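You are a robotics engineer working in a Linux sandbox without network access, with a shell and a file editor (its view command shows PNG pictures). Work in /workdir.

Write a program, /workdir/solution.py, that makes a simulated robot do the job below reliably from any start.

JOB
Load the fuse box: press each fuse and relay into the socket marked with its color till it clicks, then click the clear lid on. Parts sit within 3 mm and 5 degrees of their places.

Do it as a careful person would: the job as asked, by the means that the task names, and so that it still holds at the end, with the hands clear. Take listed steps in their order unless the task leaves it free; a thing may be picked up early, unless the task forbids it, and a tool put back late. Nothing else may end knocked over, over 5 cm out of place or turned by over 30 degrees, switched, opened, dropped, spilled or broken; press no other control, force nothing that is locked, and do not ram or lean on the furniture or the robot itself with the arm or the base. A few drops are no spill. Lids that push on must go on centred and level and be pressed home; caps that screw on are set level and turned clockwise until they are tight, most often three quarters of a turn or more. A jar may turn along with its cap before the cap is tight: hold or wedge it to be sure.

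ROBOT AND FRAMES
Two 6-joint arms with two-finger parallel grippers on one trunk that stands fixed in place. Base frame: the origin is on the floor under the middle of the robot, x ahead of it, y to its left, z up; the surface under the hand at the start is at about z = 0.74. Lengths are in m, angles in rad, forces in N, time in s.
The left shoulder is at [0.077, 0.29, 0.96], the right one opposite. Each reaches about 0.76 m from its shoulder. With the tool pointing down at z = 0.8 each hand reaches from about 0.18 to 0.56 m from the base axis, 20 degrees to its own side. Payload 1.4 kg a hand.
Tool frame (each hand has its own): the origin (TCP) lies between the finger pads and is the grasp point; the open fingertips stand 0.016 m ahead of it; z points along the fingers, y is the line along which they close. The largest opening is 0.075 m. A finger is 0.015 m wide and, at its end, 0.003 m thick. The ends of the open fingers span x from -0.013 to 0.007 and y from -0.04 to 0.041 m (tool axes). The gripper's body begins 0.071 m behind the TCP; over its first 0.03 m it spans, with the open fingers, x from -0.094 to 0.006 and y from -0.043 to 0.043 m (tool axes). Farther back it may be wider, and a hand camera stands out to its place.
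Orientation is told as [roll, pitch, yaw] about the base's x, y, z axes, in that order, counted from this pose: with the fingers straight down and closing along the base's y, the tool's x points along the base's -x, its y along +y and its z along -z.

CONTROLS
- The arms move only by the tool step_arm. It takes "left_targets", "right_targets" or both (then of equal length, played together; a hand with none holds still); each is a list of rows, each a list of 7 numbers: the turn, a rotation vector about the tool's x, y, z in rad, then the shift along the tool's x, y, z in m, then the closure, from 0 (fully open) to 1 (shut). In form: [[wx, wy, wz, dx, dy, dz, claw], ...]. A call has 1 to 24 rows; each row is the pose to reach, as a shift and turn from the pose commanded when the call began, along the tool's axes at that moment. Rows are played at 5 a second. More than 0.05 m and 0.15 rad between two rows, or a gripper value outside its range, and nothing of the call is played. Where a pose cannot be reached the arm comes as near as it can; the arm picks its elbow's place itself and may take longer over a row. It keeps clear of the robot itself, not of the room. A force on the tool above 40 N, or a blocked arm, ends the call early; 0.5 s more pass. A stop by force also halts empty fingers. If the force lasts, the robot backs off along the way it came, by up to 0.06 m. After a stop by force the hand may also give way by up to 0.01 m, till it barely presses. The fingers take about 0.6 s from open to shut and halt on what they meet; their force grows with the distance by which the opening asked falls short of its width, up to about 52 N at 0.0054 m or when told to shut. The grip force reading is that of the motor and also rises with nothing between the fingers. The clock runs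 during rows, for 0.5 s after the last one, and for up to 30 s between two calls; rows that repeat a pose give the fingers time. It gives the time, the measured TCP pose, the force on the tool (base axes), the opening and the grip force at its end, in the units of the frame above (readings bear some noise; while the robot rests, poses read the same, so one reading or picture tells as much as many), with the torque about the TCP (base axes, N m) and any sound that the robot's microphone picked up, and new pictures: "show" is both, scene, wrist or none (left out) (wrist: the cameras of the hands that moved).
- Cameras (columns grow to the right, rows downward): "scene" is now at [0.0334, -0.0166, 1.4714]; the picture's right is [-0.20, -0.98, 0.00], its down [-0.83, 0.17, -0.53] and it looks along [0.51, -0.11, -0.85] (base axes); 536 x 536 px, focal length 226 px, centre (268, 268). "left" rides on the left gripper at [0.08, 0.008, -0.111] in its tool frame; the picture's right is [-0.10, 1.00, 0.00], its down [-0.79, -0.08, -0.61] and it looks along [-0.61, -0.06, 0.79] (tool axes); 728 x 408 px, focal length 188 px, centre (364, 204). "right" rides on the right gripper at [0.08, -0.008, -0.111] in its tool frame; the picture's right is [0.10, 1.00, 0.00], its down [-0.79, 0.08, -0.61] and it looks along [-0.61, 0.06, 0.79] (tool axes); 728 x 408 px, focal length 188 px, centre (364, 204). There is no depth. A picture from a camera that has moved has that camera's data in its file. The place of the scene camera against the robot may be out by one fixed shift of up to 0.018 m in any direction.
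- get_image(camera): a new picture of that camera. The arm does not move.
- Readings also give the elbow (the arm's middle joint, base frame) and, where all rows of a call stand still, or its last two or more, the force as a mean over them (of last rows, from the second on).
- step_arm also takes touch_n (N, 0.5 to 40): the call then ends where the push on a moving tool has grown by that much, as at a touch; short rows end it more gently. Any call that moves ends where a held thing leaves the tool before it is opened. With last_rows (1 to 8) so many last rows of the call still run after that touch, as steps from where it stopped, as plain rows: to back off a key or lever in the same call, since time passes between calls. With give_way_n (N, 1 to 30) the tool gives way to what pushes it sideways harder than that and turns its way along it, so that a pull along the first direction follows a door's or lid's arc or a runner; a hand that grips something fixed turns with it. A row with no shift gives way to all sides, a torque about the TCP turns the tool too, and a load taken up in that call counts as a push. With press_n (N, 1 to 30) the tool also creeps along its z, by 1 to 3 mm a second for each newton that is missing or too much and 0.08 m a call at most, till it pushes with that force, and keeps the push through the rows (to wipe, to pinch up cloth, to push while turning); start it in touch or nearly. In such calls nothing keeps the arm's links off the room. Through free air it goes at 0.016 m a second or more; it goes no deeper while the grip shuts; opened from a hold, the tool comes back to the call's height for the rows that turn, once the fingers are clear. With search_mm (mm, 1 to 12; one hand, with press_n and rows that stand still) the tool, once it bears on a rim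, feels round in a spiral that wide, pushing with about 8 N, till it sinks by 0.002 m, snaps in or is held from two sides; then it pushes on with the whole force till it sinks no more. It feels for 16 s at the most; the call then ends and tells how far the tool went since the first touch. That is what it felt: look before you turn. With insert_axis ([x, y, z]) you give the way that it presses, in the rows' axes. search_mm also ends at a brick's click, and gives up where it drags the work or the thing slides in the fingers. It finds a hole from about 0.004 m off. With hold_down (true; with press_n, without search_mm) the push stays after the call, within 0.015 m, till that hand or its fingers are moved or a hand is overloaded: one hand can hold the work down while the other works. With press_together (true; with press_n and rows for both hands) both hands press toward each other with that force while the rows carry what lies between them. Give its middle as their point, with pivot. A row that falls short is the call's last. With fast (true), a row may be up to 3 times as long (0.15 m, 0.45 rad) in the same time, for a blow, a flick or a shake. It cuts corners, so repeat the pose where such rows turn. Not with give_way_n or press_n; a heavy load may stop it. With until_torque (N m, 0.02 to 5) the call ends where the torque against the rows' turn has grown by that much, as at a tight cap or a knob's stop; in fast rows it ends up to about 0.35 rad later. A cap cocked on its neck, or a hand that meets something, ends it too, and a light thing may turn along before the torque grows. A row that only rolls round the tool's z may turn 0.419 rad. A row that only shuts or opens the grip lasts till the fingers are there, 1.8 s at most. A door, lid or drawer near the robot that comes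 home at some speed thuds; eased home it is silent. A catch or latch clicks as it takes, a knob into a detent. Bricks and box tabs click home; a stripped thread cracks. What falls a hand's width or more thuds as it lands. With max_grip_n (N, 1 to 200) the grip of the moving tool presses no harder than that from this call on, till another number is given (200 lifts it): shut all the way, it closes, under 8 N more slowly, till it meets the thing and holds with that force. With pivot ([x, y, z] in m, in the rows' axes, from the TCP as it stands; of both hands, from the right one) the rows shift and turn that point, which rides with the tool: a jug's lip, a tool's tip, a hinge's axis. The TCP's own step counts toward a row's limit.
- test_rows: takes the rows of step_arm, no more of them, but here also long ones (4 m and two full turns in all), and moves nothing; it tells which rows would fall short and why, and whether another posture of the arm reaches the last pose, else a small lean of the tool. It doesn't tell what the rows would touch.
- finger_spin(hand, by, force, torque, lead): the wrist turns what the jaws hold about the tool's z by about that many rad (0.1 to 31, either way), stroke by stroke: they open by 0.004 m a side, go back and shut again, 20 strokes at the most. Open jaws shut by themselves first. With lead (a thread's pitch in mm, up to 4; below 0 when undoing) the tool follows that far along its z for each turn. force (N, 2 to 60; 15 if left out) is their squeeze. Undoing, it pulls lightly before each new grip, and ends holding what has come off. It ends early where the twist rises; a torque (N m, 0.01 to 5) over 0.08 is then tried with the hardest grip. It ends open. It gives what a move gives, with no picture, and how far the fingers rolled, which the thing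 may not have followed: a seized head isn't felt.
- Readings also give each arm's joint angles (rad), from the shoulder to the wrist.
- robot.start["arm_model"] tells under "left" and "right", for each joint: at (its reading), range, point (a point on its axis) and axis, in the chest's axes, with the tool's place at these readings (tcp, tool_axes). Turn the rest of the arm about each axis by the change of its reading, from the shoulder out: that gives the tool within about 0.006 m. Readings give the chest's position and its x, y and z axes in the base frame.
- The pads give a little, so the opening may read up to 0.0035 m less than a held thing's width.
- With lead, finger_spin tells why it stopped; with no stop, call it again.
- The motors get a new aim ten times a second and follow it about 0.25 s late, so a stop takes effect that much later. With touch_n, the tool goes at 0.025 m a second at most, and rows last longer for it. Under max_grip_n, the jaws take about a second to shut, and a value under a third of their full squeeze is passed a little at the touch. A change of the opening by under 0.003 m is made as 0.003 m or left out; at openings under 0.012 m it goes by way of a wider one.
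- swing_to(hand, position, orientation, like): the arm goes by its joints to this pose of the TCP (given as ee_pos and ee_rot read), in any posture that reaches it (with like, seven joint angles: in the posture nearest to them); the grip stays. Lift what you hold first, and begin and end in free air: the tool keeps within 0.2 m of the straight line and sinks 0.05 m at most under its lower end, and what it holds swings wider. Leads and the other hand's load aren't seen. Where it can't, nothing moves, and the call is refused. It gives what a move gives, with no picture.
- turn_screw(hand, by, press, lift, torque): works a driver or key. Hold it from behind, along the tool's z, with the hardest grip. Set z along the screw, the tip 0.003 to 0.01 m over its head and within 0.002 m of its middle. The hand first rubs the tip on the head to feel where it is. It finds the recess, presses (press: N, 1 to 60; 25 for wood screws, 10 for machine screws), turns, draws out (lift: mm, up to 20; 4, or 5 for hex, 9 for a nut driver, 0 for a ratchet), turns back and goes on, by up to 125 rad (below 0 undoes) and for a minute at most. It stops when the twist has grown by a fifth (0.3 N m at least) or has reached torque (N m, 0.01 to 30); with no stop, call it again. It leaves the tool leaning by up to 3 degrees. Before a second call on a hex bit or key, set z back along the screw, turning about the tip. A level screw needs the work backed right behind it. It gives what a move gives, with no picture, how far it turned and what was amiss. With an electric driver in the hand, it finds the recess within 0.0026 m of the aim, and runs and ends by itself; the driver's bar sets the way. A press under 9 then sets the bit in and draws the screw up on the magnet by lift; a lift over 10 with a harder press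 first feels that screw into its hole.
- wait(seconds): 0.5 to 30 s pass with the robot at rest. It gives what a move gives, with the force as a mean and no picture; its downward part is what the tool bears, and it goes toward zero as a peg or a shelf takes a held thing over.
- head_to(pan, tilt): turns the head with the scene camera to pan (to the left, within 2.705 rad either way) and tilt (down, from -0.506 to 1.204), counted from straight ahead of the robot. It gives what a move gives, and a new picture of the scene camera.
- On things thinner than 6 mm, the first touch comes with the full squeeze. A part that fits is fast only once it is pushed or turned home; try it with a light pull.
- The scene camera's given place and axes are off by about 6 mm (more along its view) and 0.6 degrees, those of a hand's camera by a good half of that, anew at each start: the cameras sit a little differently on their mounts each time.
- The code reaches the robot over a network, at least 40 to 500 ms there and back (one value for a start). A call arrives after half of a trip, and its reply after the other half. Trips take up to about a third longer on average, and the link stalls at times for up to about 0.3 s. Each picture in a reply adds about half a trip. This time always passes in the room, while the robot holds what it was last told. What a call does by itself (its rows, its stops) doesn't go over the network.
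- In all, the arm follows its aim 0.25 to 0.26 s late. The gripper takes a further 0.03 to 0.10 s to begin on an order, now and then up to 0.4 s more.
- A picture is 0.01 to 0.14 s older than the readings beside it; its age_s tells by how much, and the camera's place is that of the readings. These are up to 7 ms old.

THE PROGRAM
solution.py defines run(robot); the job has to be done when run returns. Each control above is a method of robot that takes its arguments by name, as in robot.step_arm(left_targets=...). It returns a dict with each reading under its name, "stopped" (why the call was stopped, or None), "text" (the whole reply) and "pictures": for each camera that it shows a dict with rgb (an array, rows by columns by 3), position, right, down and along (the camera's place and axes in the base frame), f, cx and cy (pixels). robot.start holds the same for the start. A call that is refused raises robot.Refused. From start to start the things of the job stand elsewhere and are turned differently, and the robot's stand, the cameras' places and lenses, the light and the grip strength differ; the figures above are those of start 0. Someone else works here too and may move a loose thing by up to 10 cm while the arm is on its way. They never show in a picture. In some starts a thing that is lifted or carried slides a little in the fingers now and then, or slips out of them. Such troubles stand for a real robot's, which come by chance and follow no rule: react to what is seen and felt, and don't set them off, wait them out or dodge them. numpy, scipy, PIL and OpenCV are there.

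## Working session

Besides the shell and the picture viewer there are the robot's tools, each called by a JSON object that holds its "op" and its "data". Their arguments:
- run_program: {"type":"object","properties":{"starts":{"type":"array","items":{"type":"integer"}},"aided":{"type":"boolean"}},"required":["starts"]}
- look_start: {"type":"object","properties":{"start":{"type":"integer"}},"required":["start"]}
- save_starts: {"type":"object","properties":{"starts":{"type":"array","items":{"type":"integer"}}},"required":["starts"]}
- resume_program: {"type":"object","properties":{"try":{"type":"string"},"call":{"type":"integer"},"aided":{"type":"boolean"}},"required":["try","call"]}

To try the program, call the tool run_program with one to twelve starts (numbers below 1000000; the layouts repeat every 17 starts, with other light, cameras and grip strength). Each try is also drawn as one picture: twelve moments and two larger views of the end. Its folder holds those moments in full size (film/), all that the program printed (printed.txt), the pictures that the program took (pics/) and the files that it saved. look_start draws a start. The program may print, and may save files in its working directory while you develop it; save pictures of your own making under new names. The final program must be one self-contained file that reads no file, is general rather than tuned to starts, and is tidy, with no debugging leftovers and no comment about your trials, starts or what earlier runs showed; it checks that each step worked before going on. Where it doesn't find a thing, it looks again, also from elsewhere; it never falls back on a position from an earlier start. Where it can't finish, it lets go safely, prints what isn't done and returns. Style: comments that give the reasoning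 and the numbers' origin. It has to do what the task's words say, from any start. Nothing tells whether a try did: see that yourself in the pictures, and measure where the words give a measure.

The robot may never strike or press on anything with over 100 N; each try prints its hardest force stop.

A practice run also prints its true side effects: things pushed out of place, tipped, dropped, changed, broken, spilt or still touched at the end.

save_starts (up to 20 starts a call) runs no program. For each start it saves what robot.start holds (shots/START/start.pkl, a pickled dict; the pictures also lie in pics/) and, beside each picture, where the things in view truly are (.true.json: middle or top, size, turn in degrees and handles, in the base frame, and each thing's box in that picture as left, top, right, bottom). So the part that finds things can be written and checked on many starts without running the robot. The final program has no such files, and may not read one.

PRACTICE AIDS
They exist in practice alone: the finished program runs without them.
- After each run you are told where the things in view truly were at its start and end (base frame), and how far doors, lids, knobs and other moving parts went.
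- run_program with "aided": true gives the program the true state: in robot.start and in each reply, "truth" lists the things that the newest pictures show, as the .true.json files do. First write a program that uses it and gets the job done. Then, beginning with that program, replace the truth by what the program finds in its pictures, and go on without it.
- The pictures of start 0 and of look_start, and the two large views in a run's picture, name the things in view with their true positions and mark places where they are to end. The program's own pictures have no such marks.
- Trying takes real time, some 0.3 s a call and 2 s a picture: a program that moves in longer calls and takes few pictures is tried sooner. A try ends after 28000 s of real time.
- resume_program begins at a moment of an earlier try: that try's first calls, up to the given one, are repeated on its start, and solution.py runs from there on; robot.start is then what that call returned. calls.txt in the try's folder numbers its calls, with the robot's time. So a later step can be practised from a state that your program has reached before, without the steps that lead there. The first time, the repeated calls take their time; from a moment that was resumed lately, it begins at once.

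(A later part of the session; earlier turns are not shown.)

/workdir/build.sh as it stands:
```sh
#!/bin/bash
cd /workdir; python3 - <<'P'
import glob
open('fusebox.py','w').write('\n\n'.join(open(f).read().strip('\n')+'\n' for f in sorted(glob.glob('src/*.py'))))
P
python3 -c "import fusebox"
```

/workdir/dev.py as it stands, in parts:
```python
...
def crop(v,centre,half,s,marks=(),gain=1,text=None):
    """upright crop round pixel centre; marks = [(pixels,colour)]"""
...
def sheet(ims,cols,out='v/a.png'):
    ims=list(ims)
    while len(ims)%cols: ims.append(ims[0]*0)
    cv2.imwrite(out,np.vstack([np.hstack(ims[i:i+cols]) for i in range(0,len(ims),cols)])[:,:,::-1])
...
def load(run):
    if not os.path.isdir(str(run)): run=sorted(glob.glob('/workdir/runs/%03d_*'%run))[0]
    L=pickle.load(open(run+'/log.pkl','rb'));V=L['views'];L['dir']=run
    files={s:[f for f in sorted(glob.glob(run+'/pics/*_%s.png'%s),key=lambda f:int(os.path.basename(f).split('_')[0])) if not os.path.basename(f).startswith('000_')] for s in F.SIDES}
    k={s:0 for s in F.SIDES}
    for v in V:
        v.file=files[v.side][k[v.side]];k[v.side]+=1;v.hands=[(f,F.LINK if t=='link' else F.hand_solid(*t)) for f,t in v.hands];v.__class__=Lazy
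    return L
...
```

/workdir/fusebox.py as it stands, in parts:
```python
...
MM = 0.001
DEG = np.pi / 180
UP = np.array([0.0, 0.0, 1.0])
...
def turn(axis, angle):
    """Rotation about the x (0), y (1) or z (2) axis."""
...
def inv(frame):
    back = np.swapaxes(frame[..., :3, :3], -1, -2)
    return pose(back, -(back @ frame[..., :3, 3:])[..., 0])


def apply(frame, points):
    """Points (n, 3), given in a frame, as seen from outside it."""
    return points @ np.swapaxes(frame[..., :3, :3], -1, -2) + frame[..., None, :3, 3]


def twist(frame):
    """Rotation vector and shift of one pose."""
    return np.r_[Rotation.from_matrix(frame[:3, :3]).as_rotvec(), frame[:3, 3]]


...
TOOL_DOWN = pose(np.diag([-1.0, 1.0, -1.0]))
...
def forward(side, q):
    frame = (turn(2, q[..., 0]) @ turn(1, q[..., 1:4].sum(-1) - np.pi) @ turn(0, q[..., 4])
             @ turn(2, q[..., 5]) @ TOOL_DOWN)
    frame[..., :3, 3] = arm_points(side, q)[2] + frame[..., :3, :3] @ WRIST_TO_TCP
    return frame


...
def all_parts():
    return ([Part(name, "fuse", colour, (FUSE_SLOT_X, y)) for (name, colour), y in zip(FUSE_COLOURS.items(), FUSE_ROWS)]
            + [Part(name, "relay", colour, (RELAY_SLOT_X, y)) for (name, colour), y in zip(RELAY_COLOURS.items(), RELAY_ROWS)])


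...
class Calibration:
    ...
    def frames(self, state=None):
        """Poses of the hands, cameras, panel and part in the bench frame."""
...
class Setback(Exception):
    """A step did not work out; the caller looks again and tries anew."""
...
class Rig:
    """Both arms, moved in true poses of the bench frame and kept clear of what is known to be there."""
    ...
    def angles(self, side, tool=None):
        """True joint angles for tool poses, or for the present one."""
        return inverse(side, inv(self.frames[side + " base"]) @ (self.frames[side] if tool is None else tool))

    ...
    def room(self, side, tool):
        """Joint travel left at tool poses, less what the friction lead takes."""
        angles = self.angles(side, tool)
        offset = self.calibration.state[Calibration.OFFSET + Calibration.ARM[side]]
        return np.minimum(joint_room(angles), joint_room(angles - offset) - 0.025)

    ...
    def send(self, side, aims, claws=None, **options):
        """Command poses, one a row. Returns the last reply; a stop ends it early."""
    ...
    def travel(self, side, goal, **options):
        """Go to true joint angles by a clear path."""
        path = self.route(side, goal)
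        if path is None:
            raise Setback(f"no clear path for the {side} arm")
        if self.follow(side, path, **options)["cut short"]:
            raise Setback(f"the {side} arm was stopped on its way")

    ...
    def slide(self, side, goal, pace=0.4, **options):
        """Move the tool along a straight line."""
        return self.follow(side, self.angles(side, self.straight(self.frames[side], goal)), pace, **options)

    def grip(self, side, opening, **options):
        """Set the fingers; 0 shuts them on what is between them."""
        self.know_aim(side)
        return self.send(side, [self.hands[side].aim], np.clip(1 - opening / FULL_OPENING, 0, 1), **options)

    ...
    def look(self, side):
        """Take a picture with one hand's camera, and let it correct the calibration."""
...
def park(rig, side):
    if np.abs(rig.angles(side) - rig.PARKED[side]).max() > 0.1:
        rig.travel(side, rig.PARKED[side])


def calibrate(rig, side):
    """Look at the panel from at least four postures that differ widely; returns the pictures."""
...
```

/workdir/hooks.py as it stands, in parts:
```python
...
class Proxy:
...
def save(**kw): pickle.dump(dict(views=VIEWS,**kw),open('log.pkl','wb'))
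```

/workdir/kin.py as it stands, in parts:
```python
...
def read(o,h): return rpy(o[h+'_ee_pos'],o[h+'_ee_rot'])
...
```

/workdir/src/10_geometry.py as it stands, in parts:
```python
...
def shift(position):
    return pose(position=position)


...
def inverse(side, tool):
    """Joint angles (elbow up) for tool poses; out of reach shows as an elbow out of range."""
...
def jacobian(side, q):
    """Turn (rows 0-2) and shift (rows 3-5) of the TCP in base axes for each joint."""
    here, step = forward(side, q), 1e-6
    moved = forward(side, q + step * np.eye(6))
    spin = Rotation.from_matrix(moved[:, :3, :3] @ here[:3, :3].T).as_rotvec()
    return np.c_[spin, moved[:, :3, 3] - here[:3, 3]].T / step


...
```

View /workdir/v/a.png

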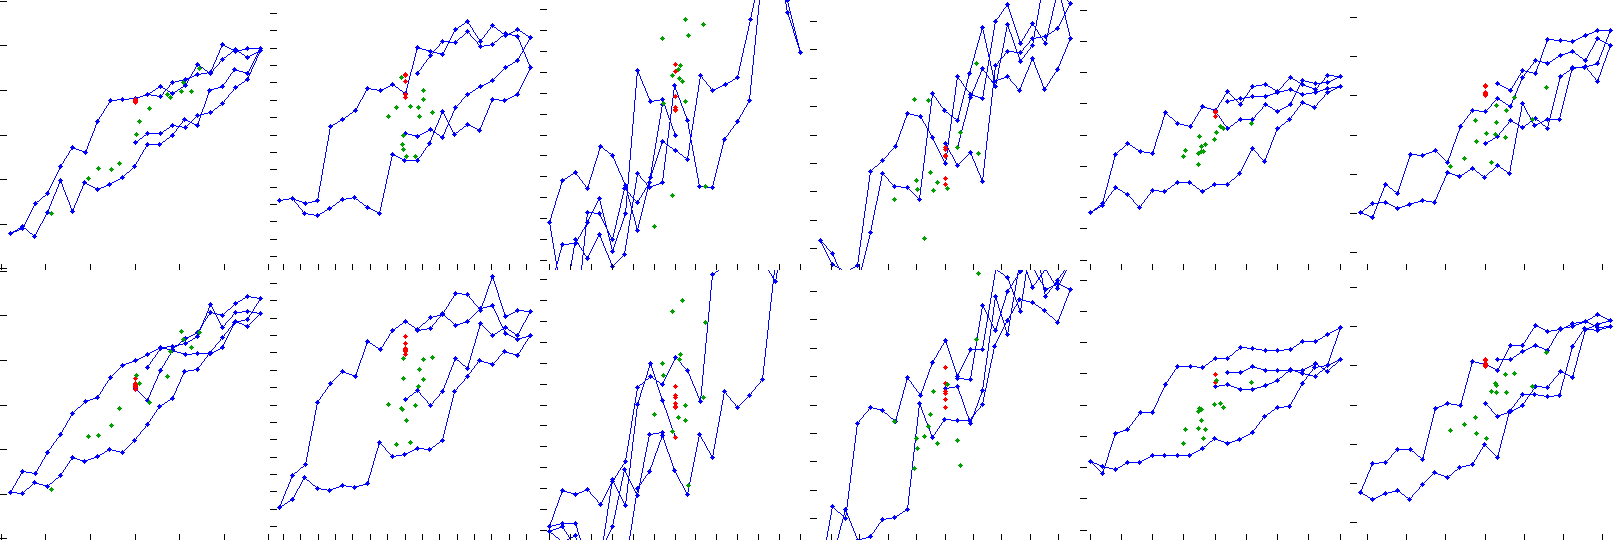

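```bash
cd /workdir; cat > t/fr2.py <<'P'
from dev import *
for r,f in enumerate(sorted(glob.glob('runs/011*/fr.pkl'))):
    o=pickle.load(open(f,'rb'));q0=F.inverse('right',F.shift([.483,-.12,.885])@F.TOOL_DOWN);J=F.jacobian('right',q0)
    for tag in ('same','dither'):
        e=np.array([J@(x[2]-x[1]) for x in o if x[0]==tag])*1e3;print(tag,e.mean(0),e.std(0))
    ja=np.array([x[3][[0,1,3,4,5,6]] for x in o])*1e3;a=np.array([x[1] for x in o])*1e3
    sg=np.sign([np.corrcoef(ja[:60,j],a[:60,j])[0,1] for j in range(6)]);ja=(ja-ja[0])*sg
    print('dither joint-reading std',(ja-a)[68:].std(0))
    if r==0: print(np.c_[a,ja][9:52:1].round().astype(int))
P
./py t/fr2.py
```

```text
same [-4.1 20.5  9.3 -2.8  1.2 -8.8] [0.  0.9 0.4 0.1 0.1 0.1]
dither [-3.3  8.2 -0.5 -1.2 -0.4 -3.2] [2.3 7.1 2.3 1.1 0.6 2.9]
dither joint-reading std [ 0.8  6.7 13.7  6.4  1.6  1.8]
[[ 13  32 -27  20  18  14   7  16 -19  15   7   8]
 [ 14  36 -30  22  20  16  11  26 -35  22   7  12]
 [ 13  32 -27  20  18  14  11  28 -42  26   7  12]
 [ 11  29 -24  18  16  13  11  26 -21  14   7  10]
 [ 10  25 -21  15  14  11  11  28 -21  15   7  10]
 [  8  22 -18  13  12  10   9  28 -28  19   7  10]
 [  7  18 -15  11  10   8   9  28 -23  17   3   8]
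 [  6  14 -12   9   8   6   7  26 -25  19   5  10]
 [  4  11  -9   7   6   5   6  23  -9   9   5   8]
 [  3   7  -6   4   4   3   7  23 -11   7   3   5]
 [  1   4  -3   2   2   2   6  23  -9  10   5   5]
 [  0   0   0   0   0   0   6  10  16  -7   2   3]
 [ -1  -4   3  -2  -2  -2   6  10  10  -4   3   3]
 [ -3  -7   6  -4  -4  -3   6   9  -5   0   0   1]
 [ -4 -11   9  -7  -6  -5   2   9  -4   0   0  -2]
 [ -6 -14  12  -9  -8  -6   0   9  -5   0   0  -2]
 [ -7 -18  15 -11 -10  -8   0   2   9  -7  -5  -2]
 [ -8 -22  18 -13 -12 -10  -1   0  10  -7  -5  -2]
 [-10 -25  21 -15 -14 -11  -5 -19  40 -21  -4  -7]
 [-11 -29  24 -18 -16 -13  -7 -19  40 -21  -4  -6]
 [-13 -32  27 -20 -18 -14  -8 -21  37 -25 -12  -9]
 [-14 -36  30 -22 -20 -16 -10 -23  24 -21 -14  -9]
 [-13 -32  27 -20 -18 -14  -8 -23  35 -23 -12  -9]
 [-11 -29  24 -18 -16 -13 -10 -25  47 -26 -11  -7]
 [-10 -25  21 -15 -14 -11  -7 -25  49 -30 -12  -9]
 [ -8 -22  18 -13 -12 -10  -5 -23  31 -19 -12  -9]
 [ -7 -18  15 -11 -10  -8  -7 -23  21 -11 -11  -7]
 [ -6 -14  12  -9  -8  -6  -3 -23  19 -12 -11  -9]
 [ -4 -11   9  -7  -6  -5  -5 -23  14 -11 -11  -4]
 [ -3  -7   6  -4  -4  -3  -3 -23  14 -11 -11  -6]
 [ -1  -4   3  -2  -2  -2  -3  -9  -2   5 -11  -4]
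 [  0   0   0   0   0   0  -1  -9  -2   3 -11  -4]
 [  1   4  -3   2   2   2   0  -9   2   2 -11  -4]
 [  3   7  -6   4   4   3   0  -5  -5   9  -7  -4]
 [  4  11  -9   7   6   5   2   2 -16  15  -5   3]
 [  6  14 -12   9   8   6   4   0 -14  12  -5   1]
 [  7  18 -15  11  10   8   2   2  -4  10   0   3]
 [  8  22 -18  13  12  10   6   2  -4   9   2   3]
 [ 10  25 -21  15  14  11   6  10 -16  15   3   8]
 [ 11  29 -24  18  16  13   9  10 -11  10   3   8]
 [ 13  32 -27  20  18  14   9  12 -12  14   5   8]
 [ 14  36 -30  22  20  16  11  21 -26  21   5  14]
 [ 13  32 -27  20  18  14  11  24 -35  24   5  14]]
same [-2.4 19.2  7.5 -2.4  0.8 -7.1] [0.7 0.7 0.5 0.2 0.1 0.2]
dither [-2.2  5.   0.6 -1.   0.1 -1.5] [2.4 4.7 1.9 0.7 0.7 1.5]
dither joint-reading std [1.4 5.6 9.3 5.6 1.6 2. ]
```

```bash
cd /workdir; python3 - <<'P'
s=open('src/50_motion.py').read()
s=s.replace('''    def grip(self''','''    def settle(self, side, goal, tolerance=(0.001, 0.001, 0.0015), tries=4):
        """Slide to a pose and correct until the readings are within a tolerance along the bench's axes."""
        for _ in range(tries):
            if self.slide(side, goal, 0.3)["cut short"]:
                raise Setback(f"the {side} hand met something")
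            if (np.abs(self.frames[side][:3, 3] - goal[:3, 3]) < tolerance).all():
                break

    def grip(self''')
open('src/50_motion.py','w').write(s)
P
./build.sh
cat > solution.py <<'P'
import sys;sys.path.insert(0,'/workdir')
from hooks import *
from fusebox import shift,turn,inv,MM,DEG,UP
def run(robot):
    robot=Proxy(robot)
    try: main(robot)
    finally: save(truth=robot.truth)
def main(robot):
    rig=F.Rig(robot);side='right';h=rig.hands[side];F.park(rig,'left');F.calibrate(rig,side);rig.unseen=[]
    part=F.all_parts()[2];P=shift(np.array([10,201,-26+10.8])*MM)
    G=turn(1,-20*DEG)@F.TOOL_DOWN@shift(np.array([3,0,-10])*MM)
    print(rig.room(side,P@G),rig.angles(side,P@G))
    rig.grip(side,.022);rig.travel(side,rig.angles(side,shift(UP*.03)@P@G));rig.look(side);rig.settle(side,P@G)
    o=rig.grip(side,0);print('width',h.opening);v=rig.look(side)
    part.pose=inv(rig.frames[side])@P;print(F.twist(inv(G)@inv(part.pose))*1e3);h.held=part
    rig.slide(side,shift(UP*.025)@rig.frames[side],.2);print('lift',h.force,h.opening)
    rig.slide(side,shift(UP*.04)@rig.frames[side])
    def at(dx,dy,dz): return rig.frames['panel']@shift(np.array([dx,dy,dz+12.5])*MM)@part.socket@inv(part.pose)
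    def err(): 
        T=inv(rig.frames['panel']@part.socket)@rig.frames[side]@part.pose;return np.r_[F.twist(T)[:3]/DEG,F.apply(T,np.array([[0,0,-.0233]]))[0]*1e3+[0,0,10.8]]
    rig.travel(side,rig.angles(side,at(0,0,25)));rig.look(side)
    for dx,dy in ((0,0),(0,1),(0,-1),(0,2),(0,-2),(0,3),(2,0),(-2,0),(3.5,0)):
        rig.settle(side,at(dx,dy,3.5));rig.look(side);rig.settle(side,at(dx,dy,2.5),(.0007,.0005,.001));e=err()
        rig.slide(side,shift(-UP*.009)@rig.frames[side],.1);rig.look(side)
        print((dx,dy),'before',e[3:],'after',err(),'F',h.force,robot.truth['orange maxi fuse']['centre'])
        rig.slide(side,shift(UP*.012)@rig.frames[side],.2)
    rig.settle(side,at(1,2.8,2));print(err())
    axis=(-rig.frames[side][2,:3]).tolist()
    o=rig.send(side,[h.aim]*4,press_n=25,search_mm=5,insert_axis=axis);print(o['text'][:900]);rig.look(side);print(err(),h.force,robot.truth['orange maxi fuse'])
    rig.grip(side,.018);rig.slide(side,shift(UP*.04)@rig.frames[side],.3);rig.look(side)
P
```

```text
(no output)
```

{"op": "run_program", "data": {"starts": [1], "aided": true}}

```text
start 1: the program ran to its end; ended at 145 s after 106 calls; force stops 0; side effects: none; picture: runs/012_start1/film.png
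truly, at the start (base frame, m): yellow maxi fuse middle [0.515, 0.045, 0.774], turned -90.0 degrees; green maxi fuse middle [0.387, -0.205, 0.752], turned 179.0 degrees; orange maxi fuse middle [0.515, -0.029, 0.774], turned -90.0 degrees; red maxi fuse middle [0.381, -0.087, 0.751], turned 150.0 degrees; blue maxi fuse middle [0.382, -0.143, 0.752], turned 180.0 degrees; brown maxi fuse middle [0.515, 0.008, 0.774], turned -90.0 degrees; white maxi fuse middle [0.366, -0.032, 0.744], turned -168.0 degrees; purple maxi fuse middle [0.673, 0.152, 0.744], turned 96.0 degrees; horn relay middle [0.669, 0.04, 0.769], turned 129.0 degrees; fan relay middle [0.627, -0.122, 0.769], turned 121.0 degrees; pump relay middle [0.515, 0.161, 0.754], turned 50.0 degrees; fuse box lid middle [0.581, -0.548, 0.786], turned 117.0 degrees; black fuse panel middle [0.505, -0.23, 0.775], turned -90.0 degrees; fuse box parts board middle [0.545, -0.23, 0.754], turned -90.0 degrees; mailer leaflet middle [0.617, 0.66, 0.913], turned -90.0 degrees
truly, at the end (base frame, m): yellow maxi fuse middle [0.515, 0.045, 0.774], turned -90.0 degrees; green maxi fuse middle [0.387, -0.205, 0.752], turned 180.0 degrees; orange maxi fuse middle [0.491, -0.166, 0.799], turned 104.0 degrees; red maxi fuse middle [0.38, -0.087, 0.751], turned 150.0 degrees; blue maxi fuse middle [0.382, -0.143, 0.752], turned 180.0 degrees; brown maxi fuse middle [0.515, 0.008, 0.774], turned -90.0 degrees; white maxi fuse middle [0.366, -0.032, 0.744], turned -168.0 degrees; purple maxi fuse middle [0.673, 0.152, 0.744], turned 96.0 degrees; horn relay middle [0.669, 0.04, 0.769], turned 129.0 degrees; fan relay middle [0.627, -0.122, 0.769], turned 121.0 degrees; pump relay middle [0.515, 0.161, 0.754], turned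 50.0 degrees; fuse box lid middle [0.581, -0.548, 0.786], turned 117.0 degrees; black fuse panel middle [0.505, -0.23, 0.775], turned -90.0 degrees; fuse box parts board middle [0.545, -0.23, 0.754], turned -90.0 degrees; fuse box leaflet middle [0.81, -0.23, 0.873], turned -90.0 degrees
0.5991498343202694 [ 0.6  1.   1.1  0.8 -0.2 -0.5]
width 0.0082
[ -2.6 -10.8  -3.7  -3.    0.8  -0.8]
lift [-1.5 -0.6 -2. ] 0.0082
(0, 0) before [ 0.7 -0.1  1.7] after [-0.1 -0.2 -0.2  0.6 -0.8 -3. ] F [ 0.4 -0.3  4. ] [0.488, -0.19, 0.81]
(0, 1) before [-2.5  0.3  2.4] after [-0.2  0.2 -0.  -1.5 -0.8 -2.4] F [-0.3 -1.   2.3] [0.486, -0.189, 0.81]
(0, -1) before [-0.7 -1.4  2.7] after [ 0.2 -0.3 -0.3 -0.5 -0.9 -2.6] F [0.3 0.2 2.5] [0.487, -0.19, 0.81]
(0, 2) before [0.1 2.1 2.5] after [ 0.1 -0.4  0.   1.1  3.1 -0.7] F [-0.4 -0.2  4.9] [0.489, -0.186, 0.812]
(0, -2) before [-0.4 -2.5  1.6] after [ 0.1 -0.3 -0.3  0.9 -1.8 -2.1] F [-1.   0.2  4. ] [0.489, -0.191, 0.81]
(0, 3) before [-2.3  2.6  1. ] after [ 0.2 -0.1 -0.  -0.2  3.6 -0.7] F [0.5 0.5 6.3] [0.488, -0.185, 0.812]
(2, 0) before [1.6 0.4 2.2] after [ 0.2 -0.5 -0.2  3.8  0.6 -0.8] F [-0.4  0.4  4. ] [0.491, -0.188, 0.812]
(-2, 0) before [-2.4  0.3  2.4] after [-0.2 -0.4 -0.  -1.3 -0.9 -2.2] F [-1.2 -0.8  3.1] [0.486, -0.19, 0.81]
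(3.5, 0) before [3.7 0.2 3. ] after [ 0.2 -0.6 -0.2  6.1 -0.4 -0.8] F [0.4 0.2 5.2] [0.494, -0.189, 0.812]
[ 0.  -0.3 -0.   2.   2.9  3. ]
t: 140.7
left_ee_pos: [0.2852, 0.3213, 1.0293]
left_ee_rot: [-0.007, -0.19, 0.103]
left_force: [0.0, 1.0, -0.6]
left_mean force: [0.46, 0.09, 0.03]
left_ft_torque: [-0.01, 0.04, -0.02]
left_width: 0.0749
left_grip_force: 0.1
left_joint angles: [-0.099, -0.162, 0.0, 1.761, 1.353, 1.566, 0.003]
left_elbow: [0.038, 0.2982, 1.2212]
right_ee_pos: [0.4859, -0.1823, 0.8278]
right_ee_rot: [-0.044, -0.403, 0.037]
right_force: [-5.1, -1.4, 10.2]
right_mean force: [-1.85, -0.45, 9.23]
right_ft_torque: [-0.07, 0.07, -0.04]
right_width: 0.0082
right_grip_force: 49.5
right_joint angles: [0.3, 0.588, 0.0, 1.686, 0.485, 1.714, 0.244]
right_elbow: [0.219, -0.2509, 1.1798]
right joints allow a turn about the tool's z of: [1.745, -2.269]
the right tool went since the first touch: [0.0009, 0.0013, 0.0001]
chest position: [-0.0002, 0.0001, 0.9599]
chest axes: [[1.0, 0.0, 0.0002], [0.0, 1.0, 0.0], [-0.0002, 0
[-1.2 -2.5 -0.2  4.3  4.5 -0.5] [-5.1 -1.4 10.2] {'name': 'orange maxi fuse', 'centre': [0.491, -0.184, 0.812], 'size': [0.009, 0.029, 0.034], 'yaw': -90.0, 'tilt': 3, 'foot_top_z': [0.795, 0.83]}
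```

```bash
cd /workdir; tail -12 runs/012_start1/calls.txt; ls runs/012_start1/pics | tail -12; cat > t/o.py <<'P'
from dev import *
L=load(12);V=L['views'];ims=[];p=F.all_parts()[2]
for i in (4,5,6,7,8,14,16,-2):
    v=V[i];ims.append(crop(v,(364,180),(60,55),3.4,text=str(i),gain=1.4))
sheet(ims,4)
P
./py t/o.py
```

```text
95 117.2 s step_arm
96 118.5 s step_arm
97 120.2 s step_arm
98 120.3 s get_image
99 122.0 s step_arm
100 123.2 s step_arm
101 140.7 s step_arm
102 140.8 s get_image
103 141.8 s swing_to
104 142.9 s step_arm
105 144.9 s step_arm
106 145.0 s get_image
100_right.json
100_right.png
107_right.json
107_right.png
111_right.json
111_right.png
118_right.json
118_right.png
123_right.json
123_right.png
127_right.json
127_right.png
```

View /workdir/v/a.png

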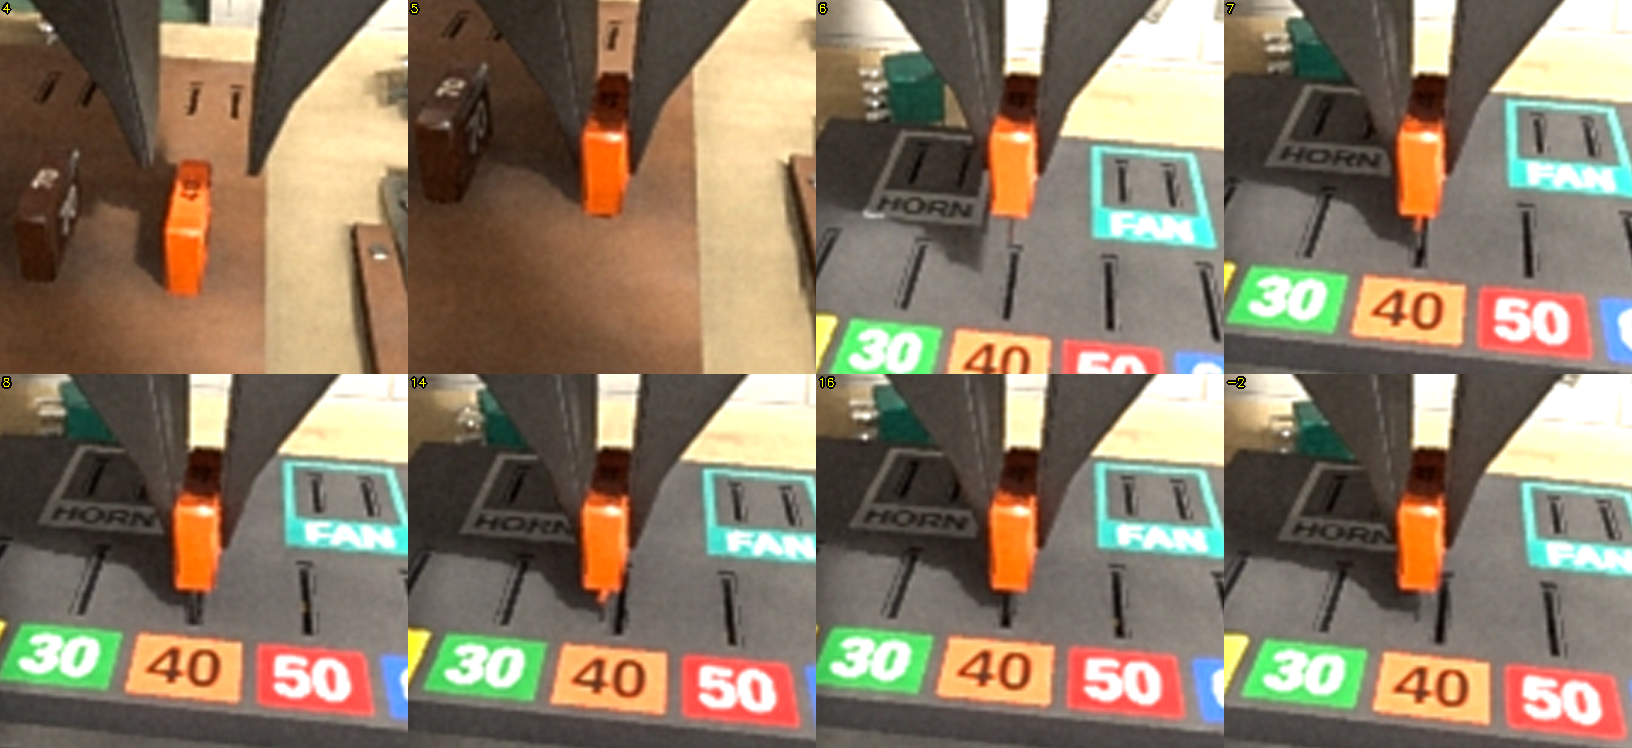

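```bash
cd /workdir; cat > solution.py <<'P'
import sys;sys.path.insert(0,'/workdir')
from hooks import *
from fusebox import shift,turn,inv,MM,DEG,UP
def run(robot):
    robot=Proxy(robot)
    try: main(robot)
    finally: save(truth=robot.truth)
def main(robot):
    rig=F.Rig(robot);side='right';h=rig.hands[side];F.park(rig,'left');F.calibrate(rig,side);rig.unseen=[]
    part=F.all_parts()[2];P=shift(np.array([10,201,-26+10.8])*MM)
    G=turn(1,-20*DEG)@F.TOOL_DOWN@shift(np.array([3,0,-10])*MM)
    rig.grip(side,.022);rig.travel(side,rig.angles(side,shift(UP*.03)@P@G));rig.look(side);rig.settle(side,P@G)
    o=rig.grip(side,0);v=rig.look(side)
    part.pose=inv(rig.frames[side])@P;h.held=part
    rig.slide(side,shift(UP*.06)@rig.frames[side],.3)
    def at(dx,dy,dz): return rig.frames['panel']@shift(np.array([dx,dy,dz+12.5])*MM)@part.socket@inv(part.pose)
    def err(): 
        T=inv(rig.frames['panel']@part.socket)@rig.frames[side]@part.pose;return np.r_[F.twist(T)[:3]/DEG,F.apply(T,np.array([[0,0,-.0233]]))[0]*1e3+[0,0,10.8]]
    rig.travel(side,rig.angles(side,at(0,0,25)));rig.look(side)
    rig.settle(side,at(0,0,3.5));rig.look(side);rig.settle(side,at(0,0,2.5),(.0007,.0005,.001));print(err())
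    rig.slide(side,at(0,0,-4),.1);print(err(),h.force)
    K=np.array([150,150,150,40,15,15.]);q0=F.inverse(side,h.aim);J=F.jacobian(side,rig.calibration.q[side]);print('J',J[5]*1e3)
    for f in (3,6,9,12,16,20,24,28,32):
        a=q0-J[5]*f/K;o=rig.send(side,[F.forward(side,a)]*3)
        print(f,'err',err(),'F',np.array(o['right_mean force']),'dq',(a-rig.calibration.q[side])*1e3,'T',np.array(o['right_ft_torque'])*100,robot.truth['orange maxi fuse']['centre'],h.opening)
        if o['stopped']: break
    rig.look(side);print(err(),robot.truth['orange maxi fuse'])
    rig.send(side,[F.forward(side,a+(rig.calibration.q[side]-a)*k) for k in (.3,.6,1,1)]);print(err(),h.force)
    q0=rig.calibration.q[side].copy()
    for f in (6,9,12):
        o=rig.send(side,[F.forward(side,q0+J[5]*f/K)]*3);print('pull',f,err(),o['right_mean force'])
    rig.send(side,[F.forward(side,q0)]*3)
    rig.grip(side,.018);rig.slide(side,shift(UP*.04)@rig.frames[side],.3);rig.look(side);print(robot.truth['orange maxi fuse'])
P
```

```text
(no output)
```

{"op": "run_program", "data": {"starts": [1], "aided": true}}

```text
start 1: the program ran to its end; ended at 76 s after 49 calls; force stops 0; side effects: none; picture: runs/013_start1/film.png
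truly, at the start (base frame, m): yellow maxi fuse middle [0.515, 0.045, 0.774], turned -90.0 degrees; green maxi fuse middle [0.387, -0.205, 0.752], turned 179.0 degrees; orange maxi fuse middle [0.515, -0.029, 0.774], turned -90.0 degrees; red maxi fuse middle [0.381, -0.087, 0.751], turned 150.0 degrees; blue maxi fuse middle [0.382, -0.143, 0.752], turned 180.0 degrees; brown maxi fuse middle [0.515, 0.008, 0.774], turned -90.0 degrees; white maxi fuse middle [0.366, -0.032, 0.744], turned -168.0 degrees; purple maxi fuse middle [0.673, 0.152, 0.744], turned 96.0 degrees; horn relay middle [0.669, 0.04, 0.769], turned 129.0 degrees; fan relay middle [0.627, -0.122, 0.769], turned 121.0 degrees; pump relay middle [0.515, 0.161, 0.754], turned 50.0 degrees; fuse box lid middle [0.581, -0.548, 0.786], turned 117.0 degrees; black fuse panel middle [0.505, -0.23, 0.775], turned -90.0 degrees; fuse box parts board middle [0.545, -0.23, 0.754], turned -90.0 degrees; mailer leaflet middle [0.617, 0.66, 0.913], turned -90.0 degrees
truly, at the end (base frame, m): yellow maxi fuse middle [0.515, 0.045, 0.774], turned -90.0 degrees; green maxi fuse middle [0.387, -0.205, 0.752], turned 179.0 degrees; orange maxi fuse middle [0.487, -0.19, 0.8], turned -90.0 degrees; red maxi fuse middle [0.381, -0.087, 0.751], turned 150.0 degrees; blue maxi fuse middle [0.382, -0.143, 0.752], turned 180.0 degrees; brown maxi fuse middle [0.515, 0.008, 0.774], turned -90.0 degrees; white maxi fuse middle [0.366, -0.032, 0.744], turned -168.0 degrees; purple maxi fuse middle [0.673, 0.152, 0.744], turned 96.0 degrees; horn relay middle [0.669, 0.04, 0.769], turned 129.0 degrees; fan relay middle [0.627, -0.122, 0.769], turned 121.0 degrees; pump relay middle [0.515, 0.161, 0.754], turned 50.0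 degrees; fuse box lid middle [0.581, -0.548, 0.786], turned 117.0 degrees; black fuse panel middle [0.505, -0.23, 0.775], turned -90.0 degrees; fuse box parts board middle [0.545, -0.23, 0.754], turned -90.0 degrees; fuse box leaflet middle [0.81, -0.23, 0.873], turned -90.0 degrees
[-0.   0.3 -0.1 -0.8 -0.2  2.1]
[-0.  -0.2  0.3  0.   0.6 -3.1] [-0.5 -0.3  2. ]
J [   0.  -416.9 -265.1  -39.5   -6.9    0.9]
3 err [-0.1 -0.3  0.3  0.1  0.1 -4.4] F [-2.2 -0.3  3.5] dq [ 0.5 25.1  7.   1.6 -5.5  2.3] T [5. 4. 0.] [0.488, -0.19, 0.809] 0.0082
6 err [-0.1 -0.3  0.3  0.   0.3 -4.8] F [-0.1  0.1  4.2] dq [-0.3 32.7 11.6  5.8 -3.9  2.8] T [ 1.  4. -2.] [0.488, -0.19, 0.809] 0.0082
9 err [-0.  -0.2  0.3 -0.3  0.4 -5.6] F [-0.  -0.3  5.4] dq [ 1.  39.5 16.4  9.6 -5.3  1.5] T [-4.  3.  1.] [0.488, -0.19, 0.808] 0.0082
12 err [-0.  -0.2  0.2 -0.9  0.1 -8.5] F [-0.7 -0.   5.5] dq [ 1.2 44.7 13.6 23.6 -3.4  3. ] T [ 1. -2. -3.] [0.487, -0.19, 0.806] 0.0082
16 err [-0.   0.   0.3 -0.9  0.3 -9.4] F [-1.6 -0.7  8.2] dq [ 1.4 51.4 25.1 23.6 -2.8  2. ] T [ 4. -2. -3.] [0.487, -0.19, 0.805] 0.0082
20 err [ -0.    0.    0.3  -1.    0.1 -10. ] F [-1.  -0.4 10.1] dq [ 2.1 61.8 30.8 29.8 -1.2  1.1] T [ 3. -2. -2.] [0.487, -0.19, 0.805] 0.0082
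24 err [ -0.1   0.2   0.3  -1.4   0.3 -11. ] F [-2.3 -1.  12.4] dq [ 0.1 69.3 40.  31.7  2.2  2.2] T [ 7. -6.  2.] [0.487, -0.19, 0.804] 0.0082
28 err [ -0.1   0.3   0.3  -1.9  -0.  -15.3] F [-0.1  0.3 12.8] dq [ 0.9 72.7 40.8 47.8  3.3  1.3] T [ 7.  5. -5.] [0.487, -0.19, 0.8] 0.0082
32 err [ -0.1   0.4   0.3  -2.1   0.  -15.7] F [-0.5 -0.5 15.1] dq [ 1.  82.5 49.1 49.8  4.7  1.2] T [ 5.  7. -3.] [0.487, -0.19, 0.8] 0.0082
[ -0.1  -0.1   0.2   0.3  -0.4 -12.9] {'name': 'orange maxi fuse', 'centre': [0.487, -0.19, 0.8], 'size': [0.009, 0.029, 0.034], 'yaw': -90.0, 'tilt': 0, 'foot_top_z': [0.783, 0.817]}
[  0.   -0.5   0.1   2.   -0.6 -11.4] [1.7 0.8 2.5]
pull 6 [  0.   -0.5   0.    2.4  -0.8 -11. ] [-1.27, 0.21, -2.2]
pull 9 [ -0.   -0.6   0.    2.5  -0.8 -10.7] [0.35, 0.43, -4.16]
pull 12 [ -0.1  -0.5  -0.    2.6  -1.  -10.5] [-1.55, 0.17, -6.47]
{'name': 'orange maxi fuse', 'centre': [0.487, -0.19, 0.8], 'size': [0.009, 0.029, 0.034], 'yaw': -90.0, 'tilt': 0, 'foot_top_z': [0.783, 0.817]}
```

```bash
cd /workdir; ls; ls src t runs; wc -l src/*.py
```

```text
__pycache__
build.sh
dev.py
fusebox.py
hooks.py
kin.py
loc.py
mont.py
pics
py
runs
shots
solution.py
src
start0
t
v
runs:
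002_start1
003_start0
004_start0
004_start2
004_start9
005_start0
006_start1
007_start1
008_start9
009_start1
010_start1
010_start5
011_start1
011_start5
012_start1
013_start1

src:
10_geometry.py
20_equipment.py
30_pictures.py
40_calibration.py
50_motion.py
60_survey.py

t:
ekf.py
fing.py
fr.py
fr2.py
o.py
o2.py
v.py
  247 src/10_geometry.py
  145 src/20_equipment.py
  158 src/30_pictures.py
  145 src/40_calibration.py
  254 src/50_motion.py
   87 src/60_survey.py
 1036 total
```

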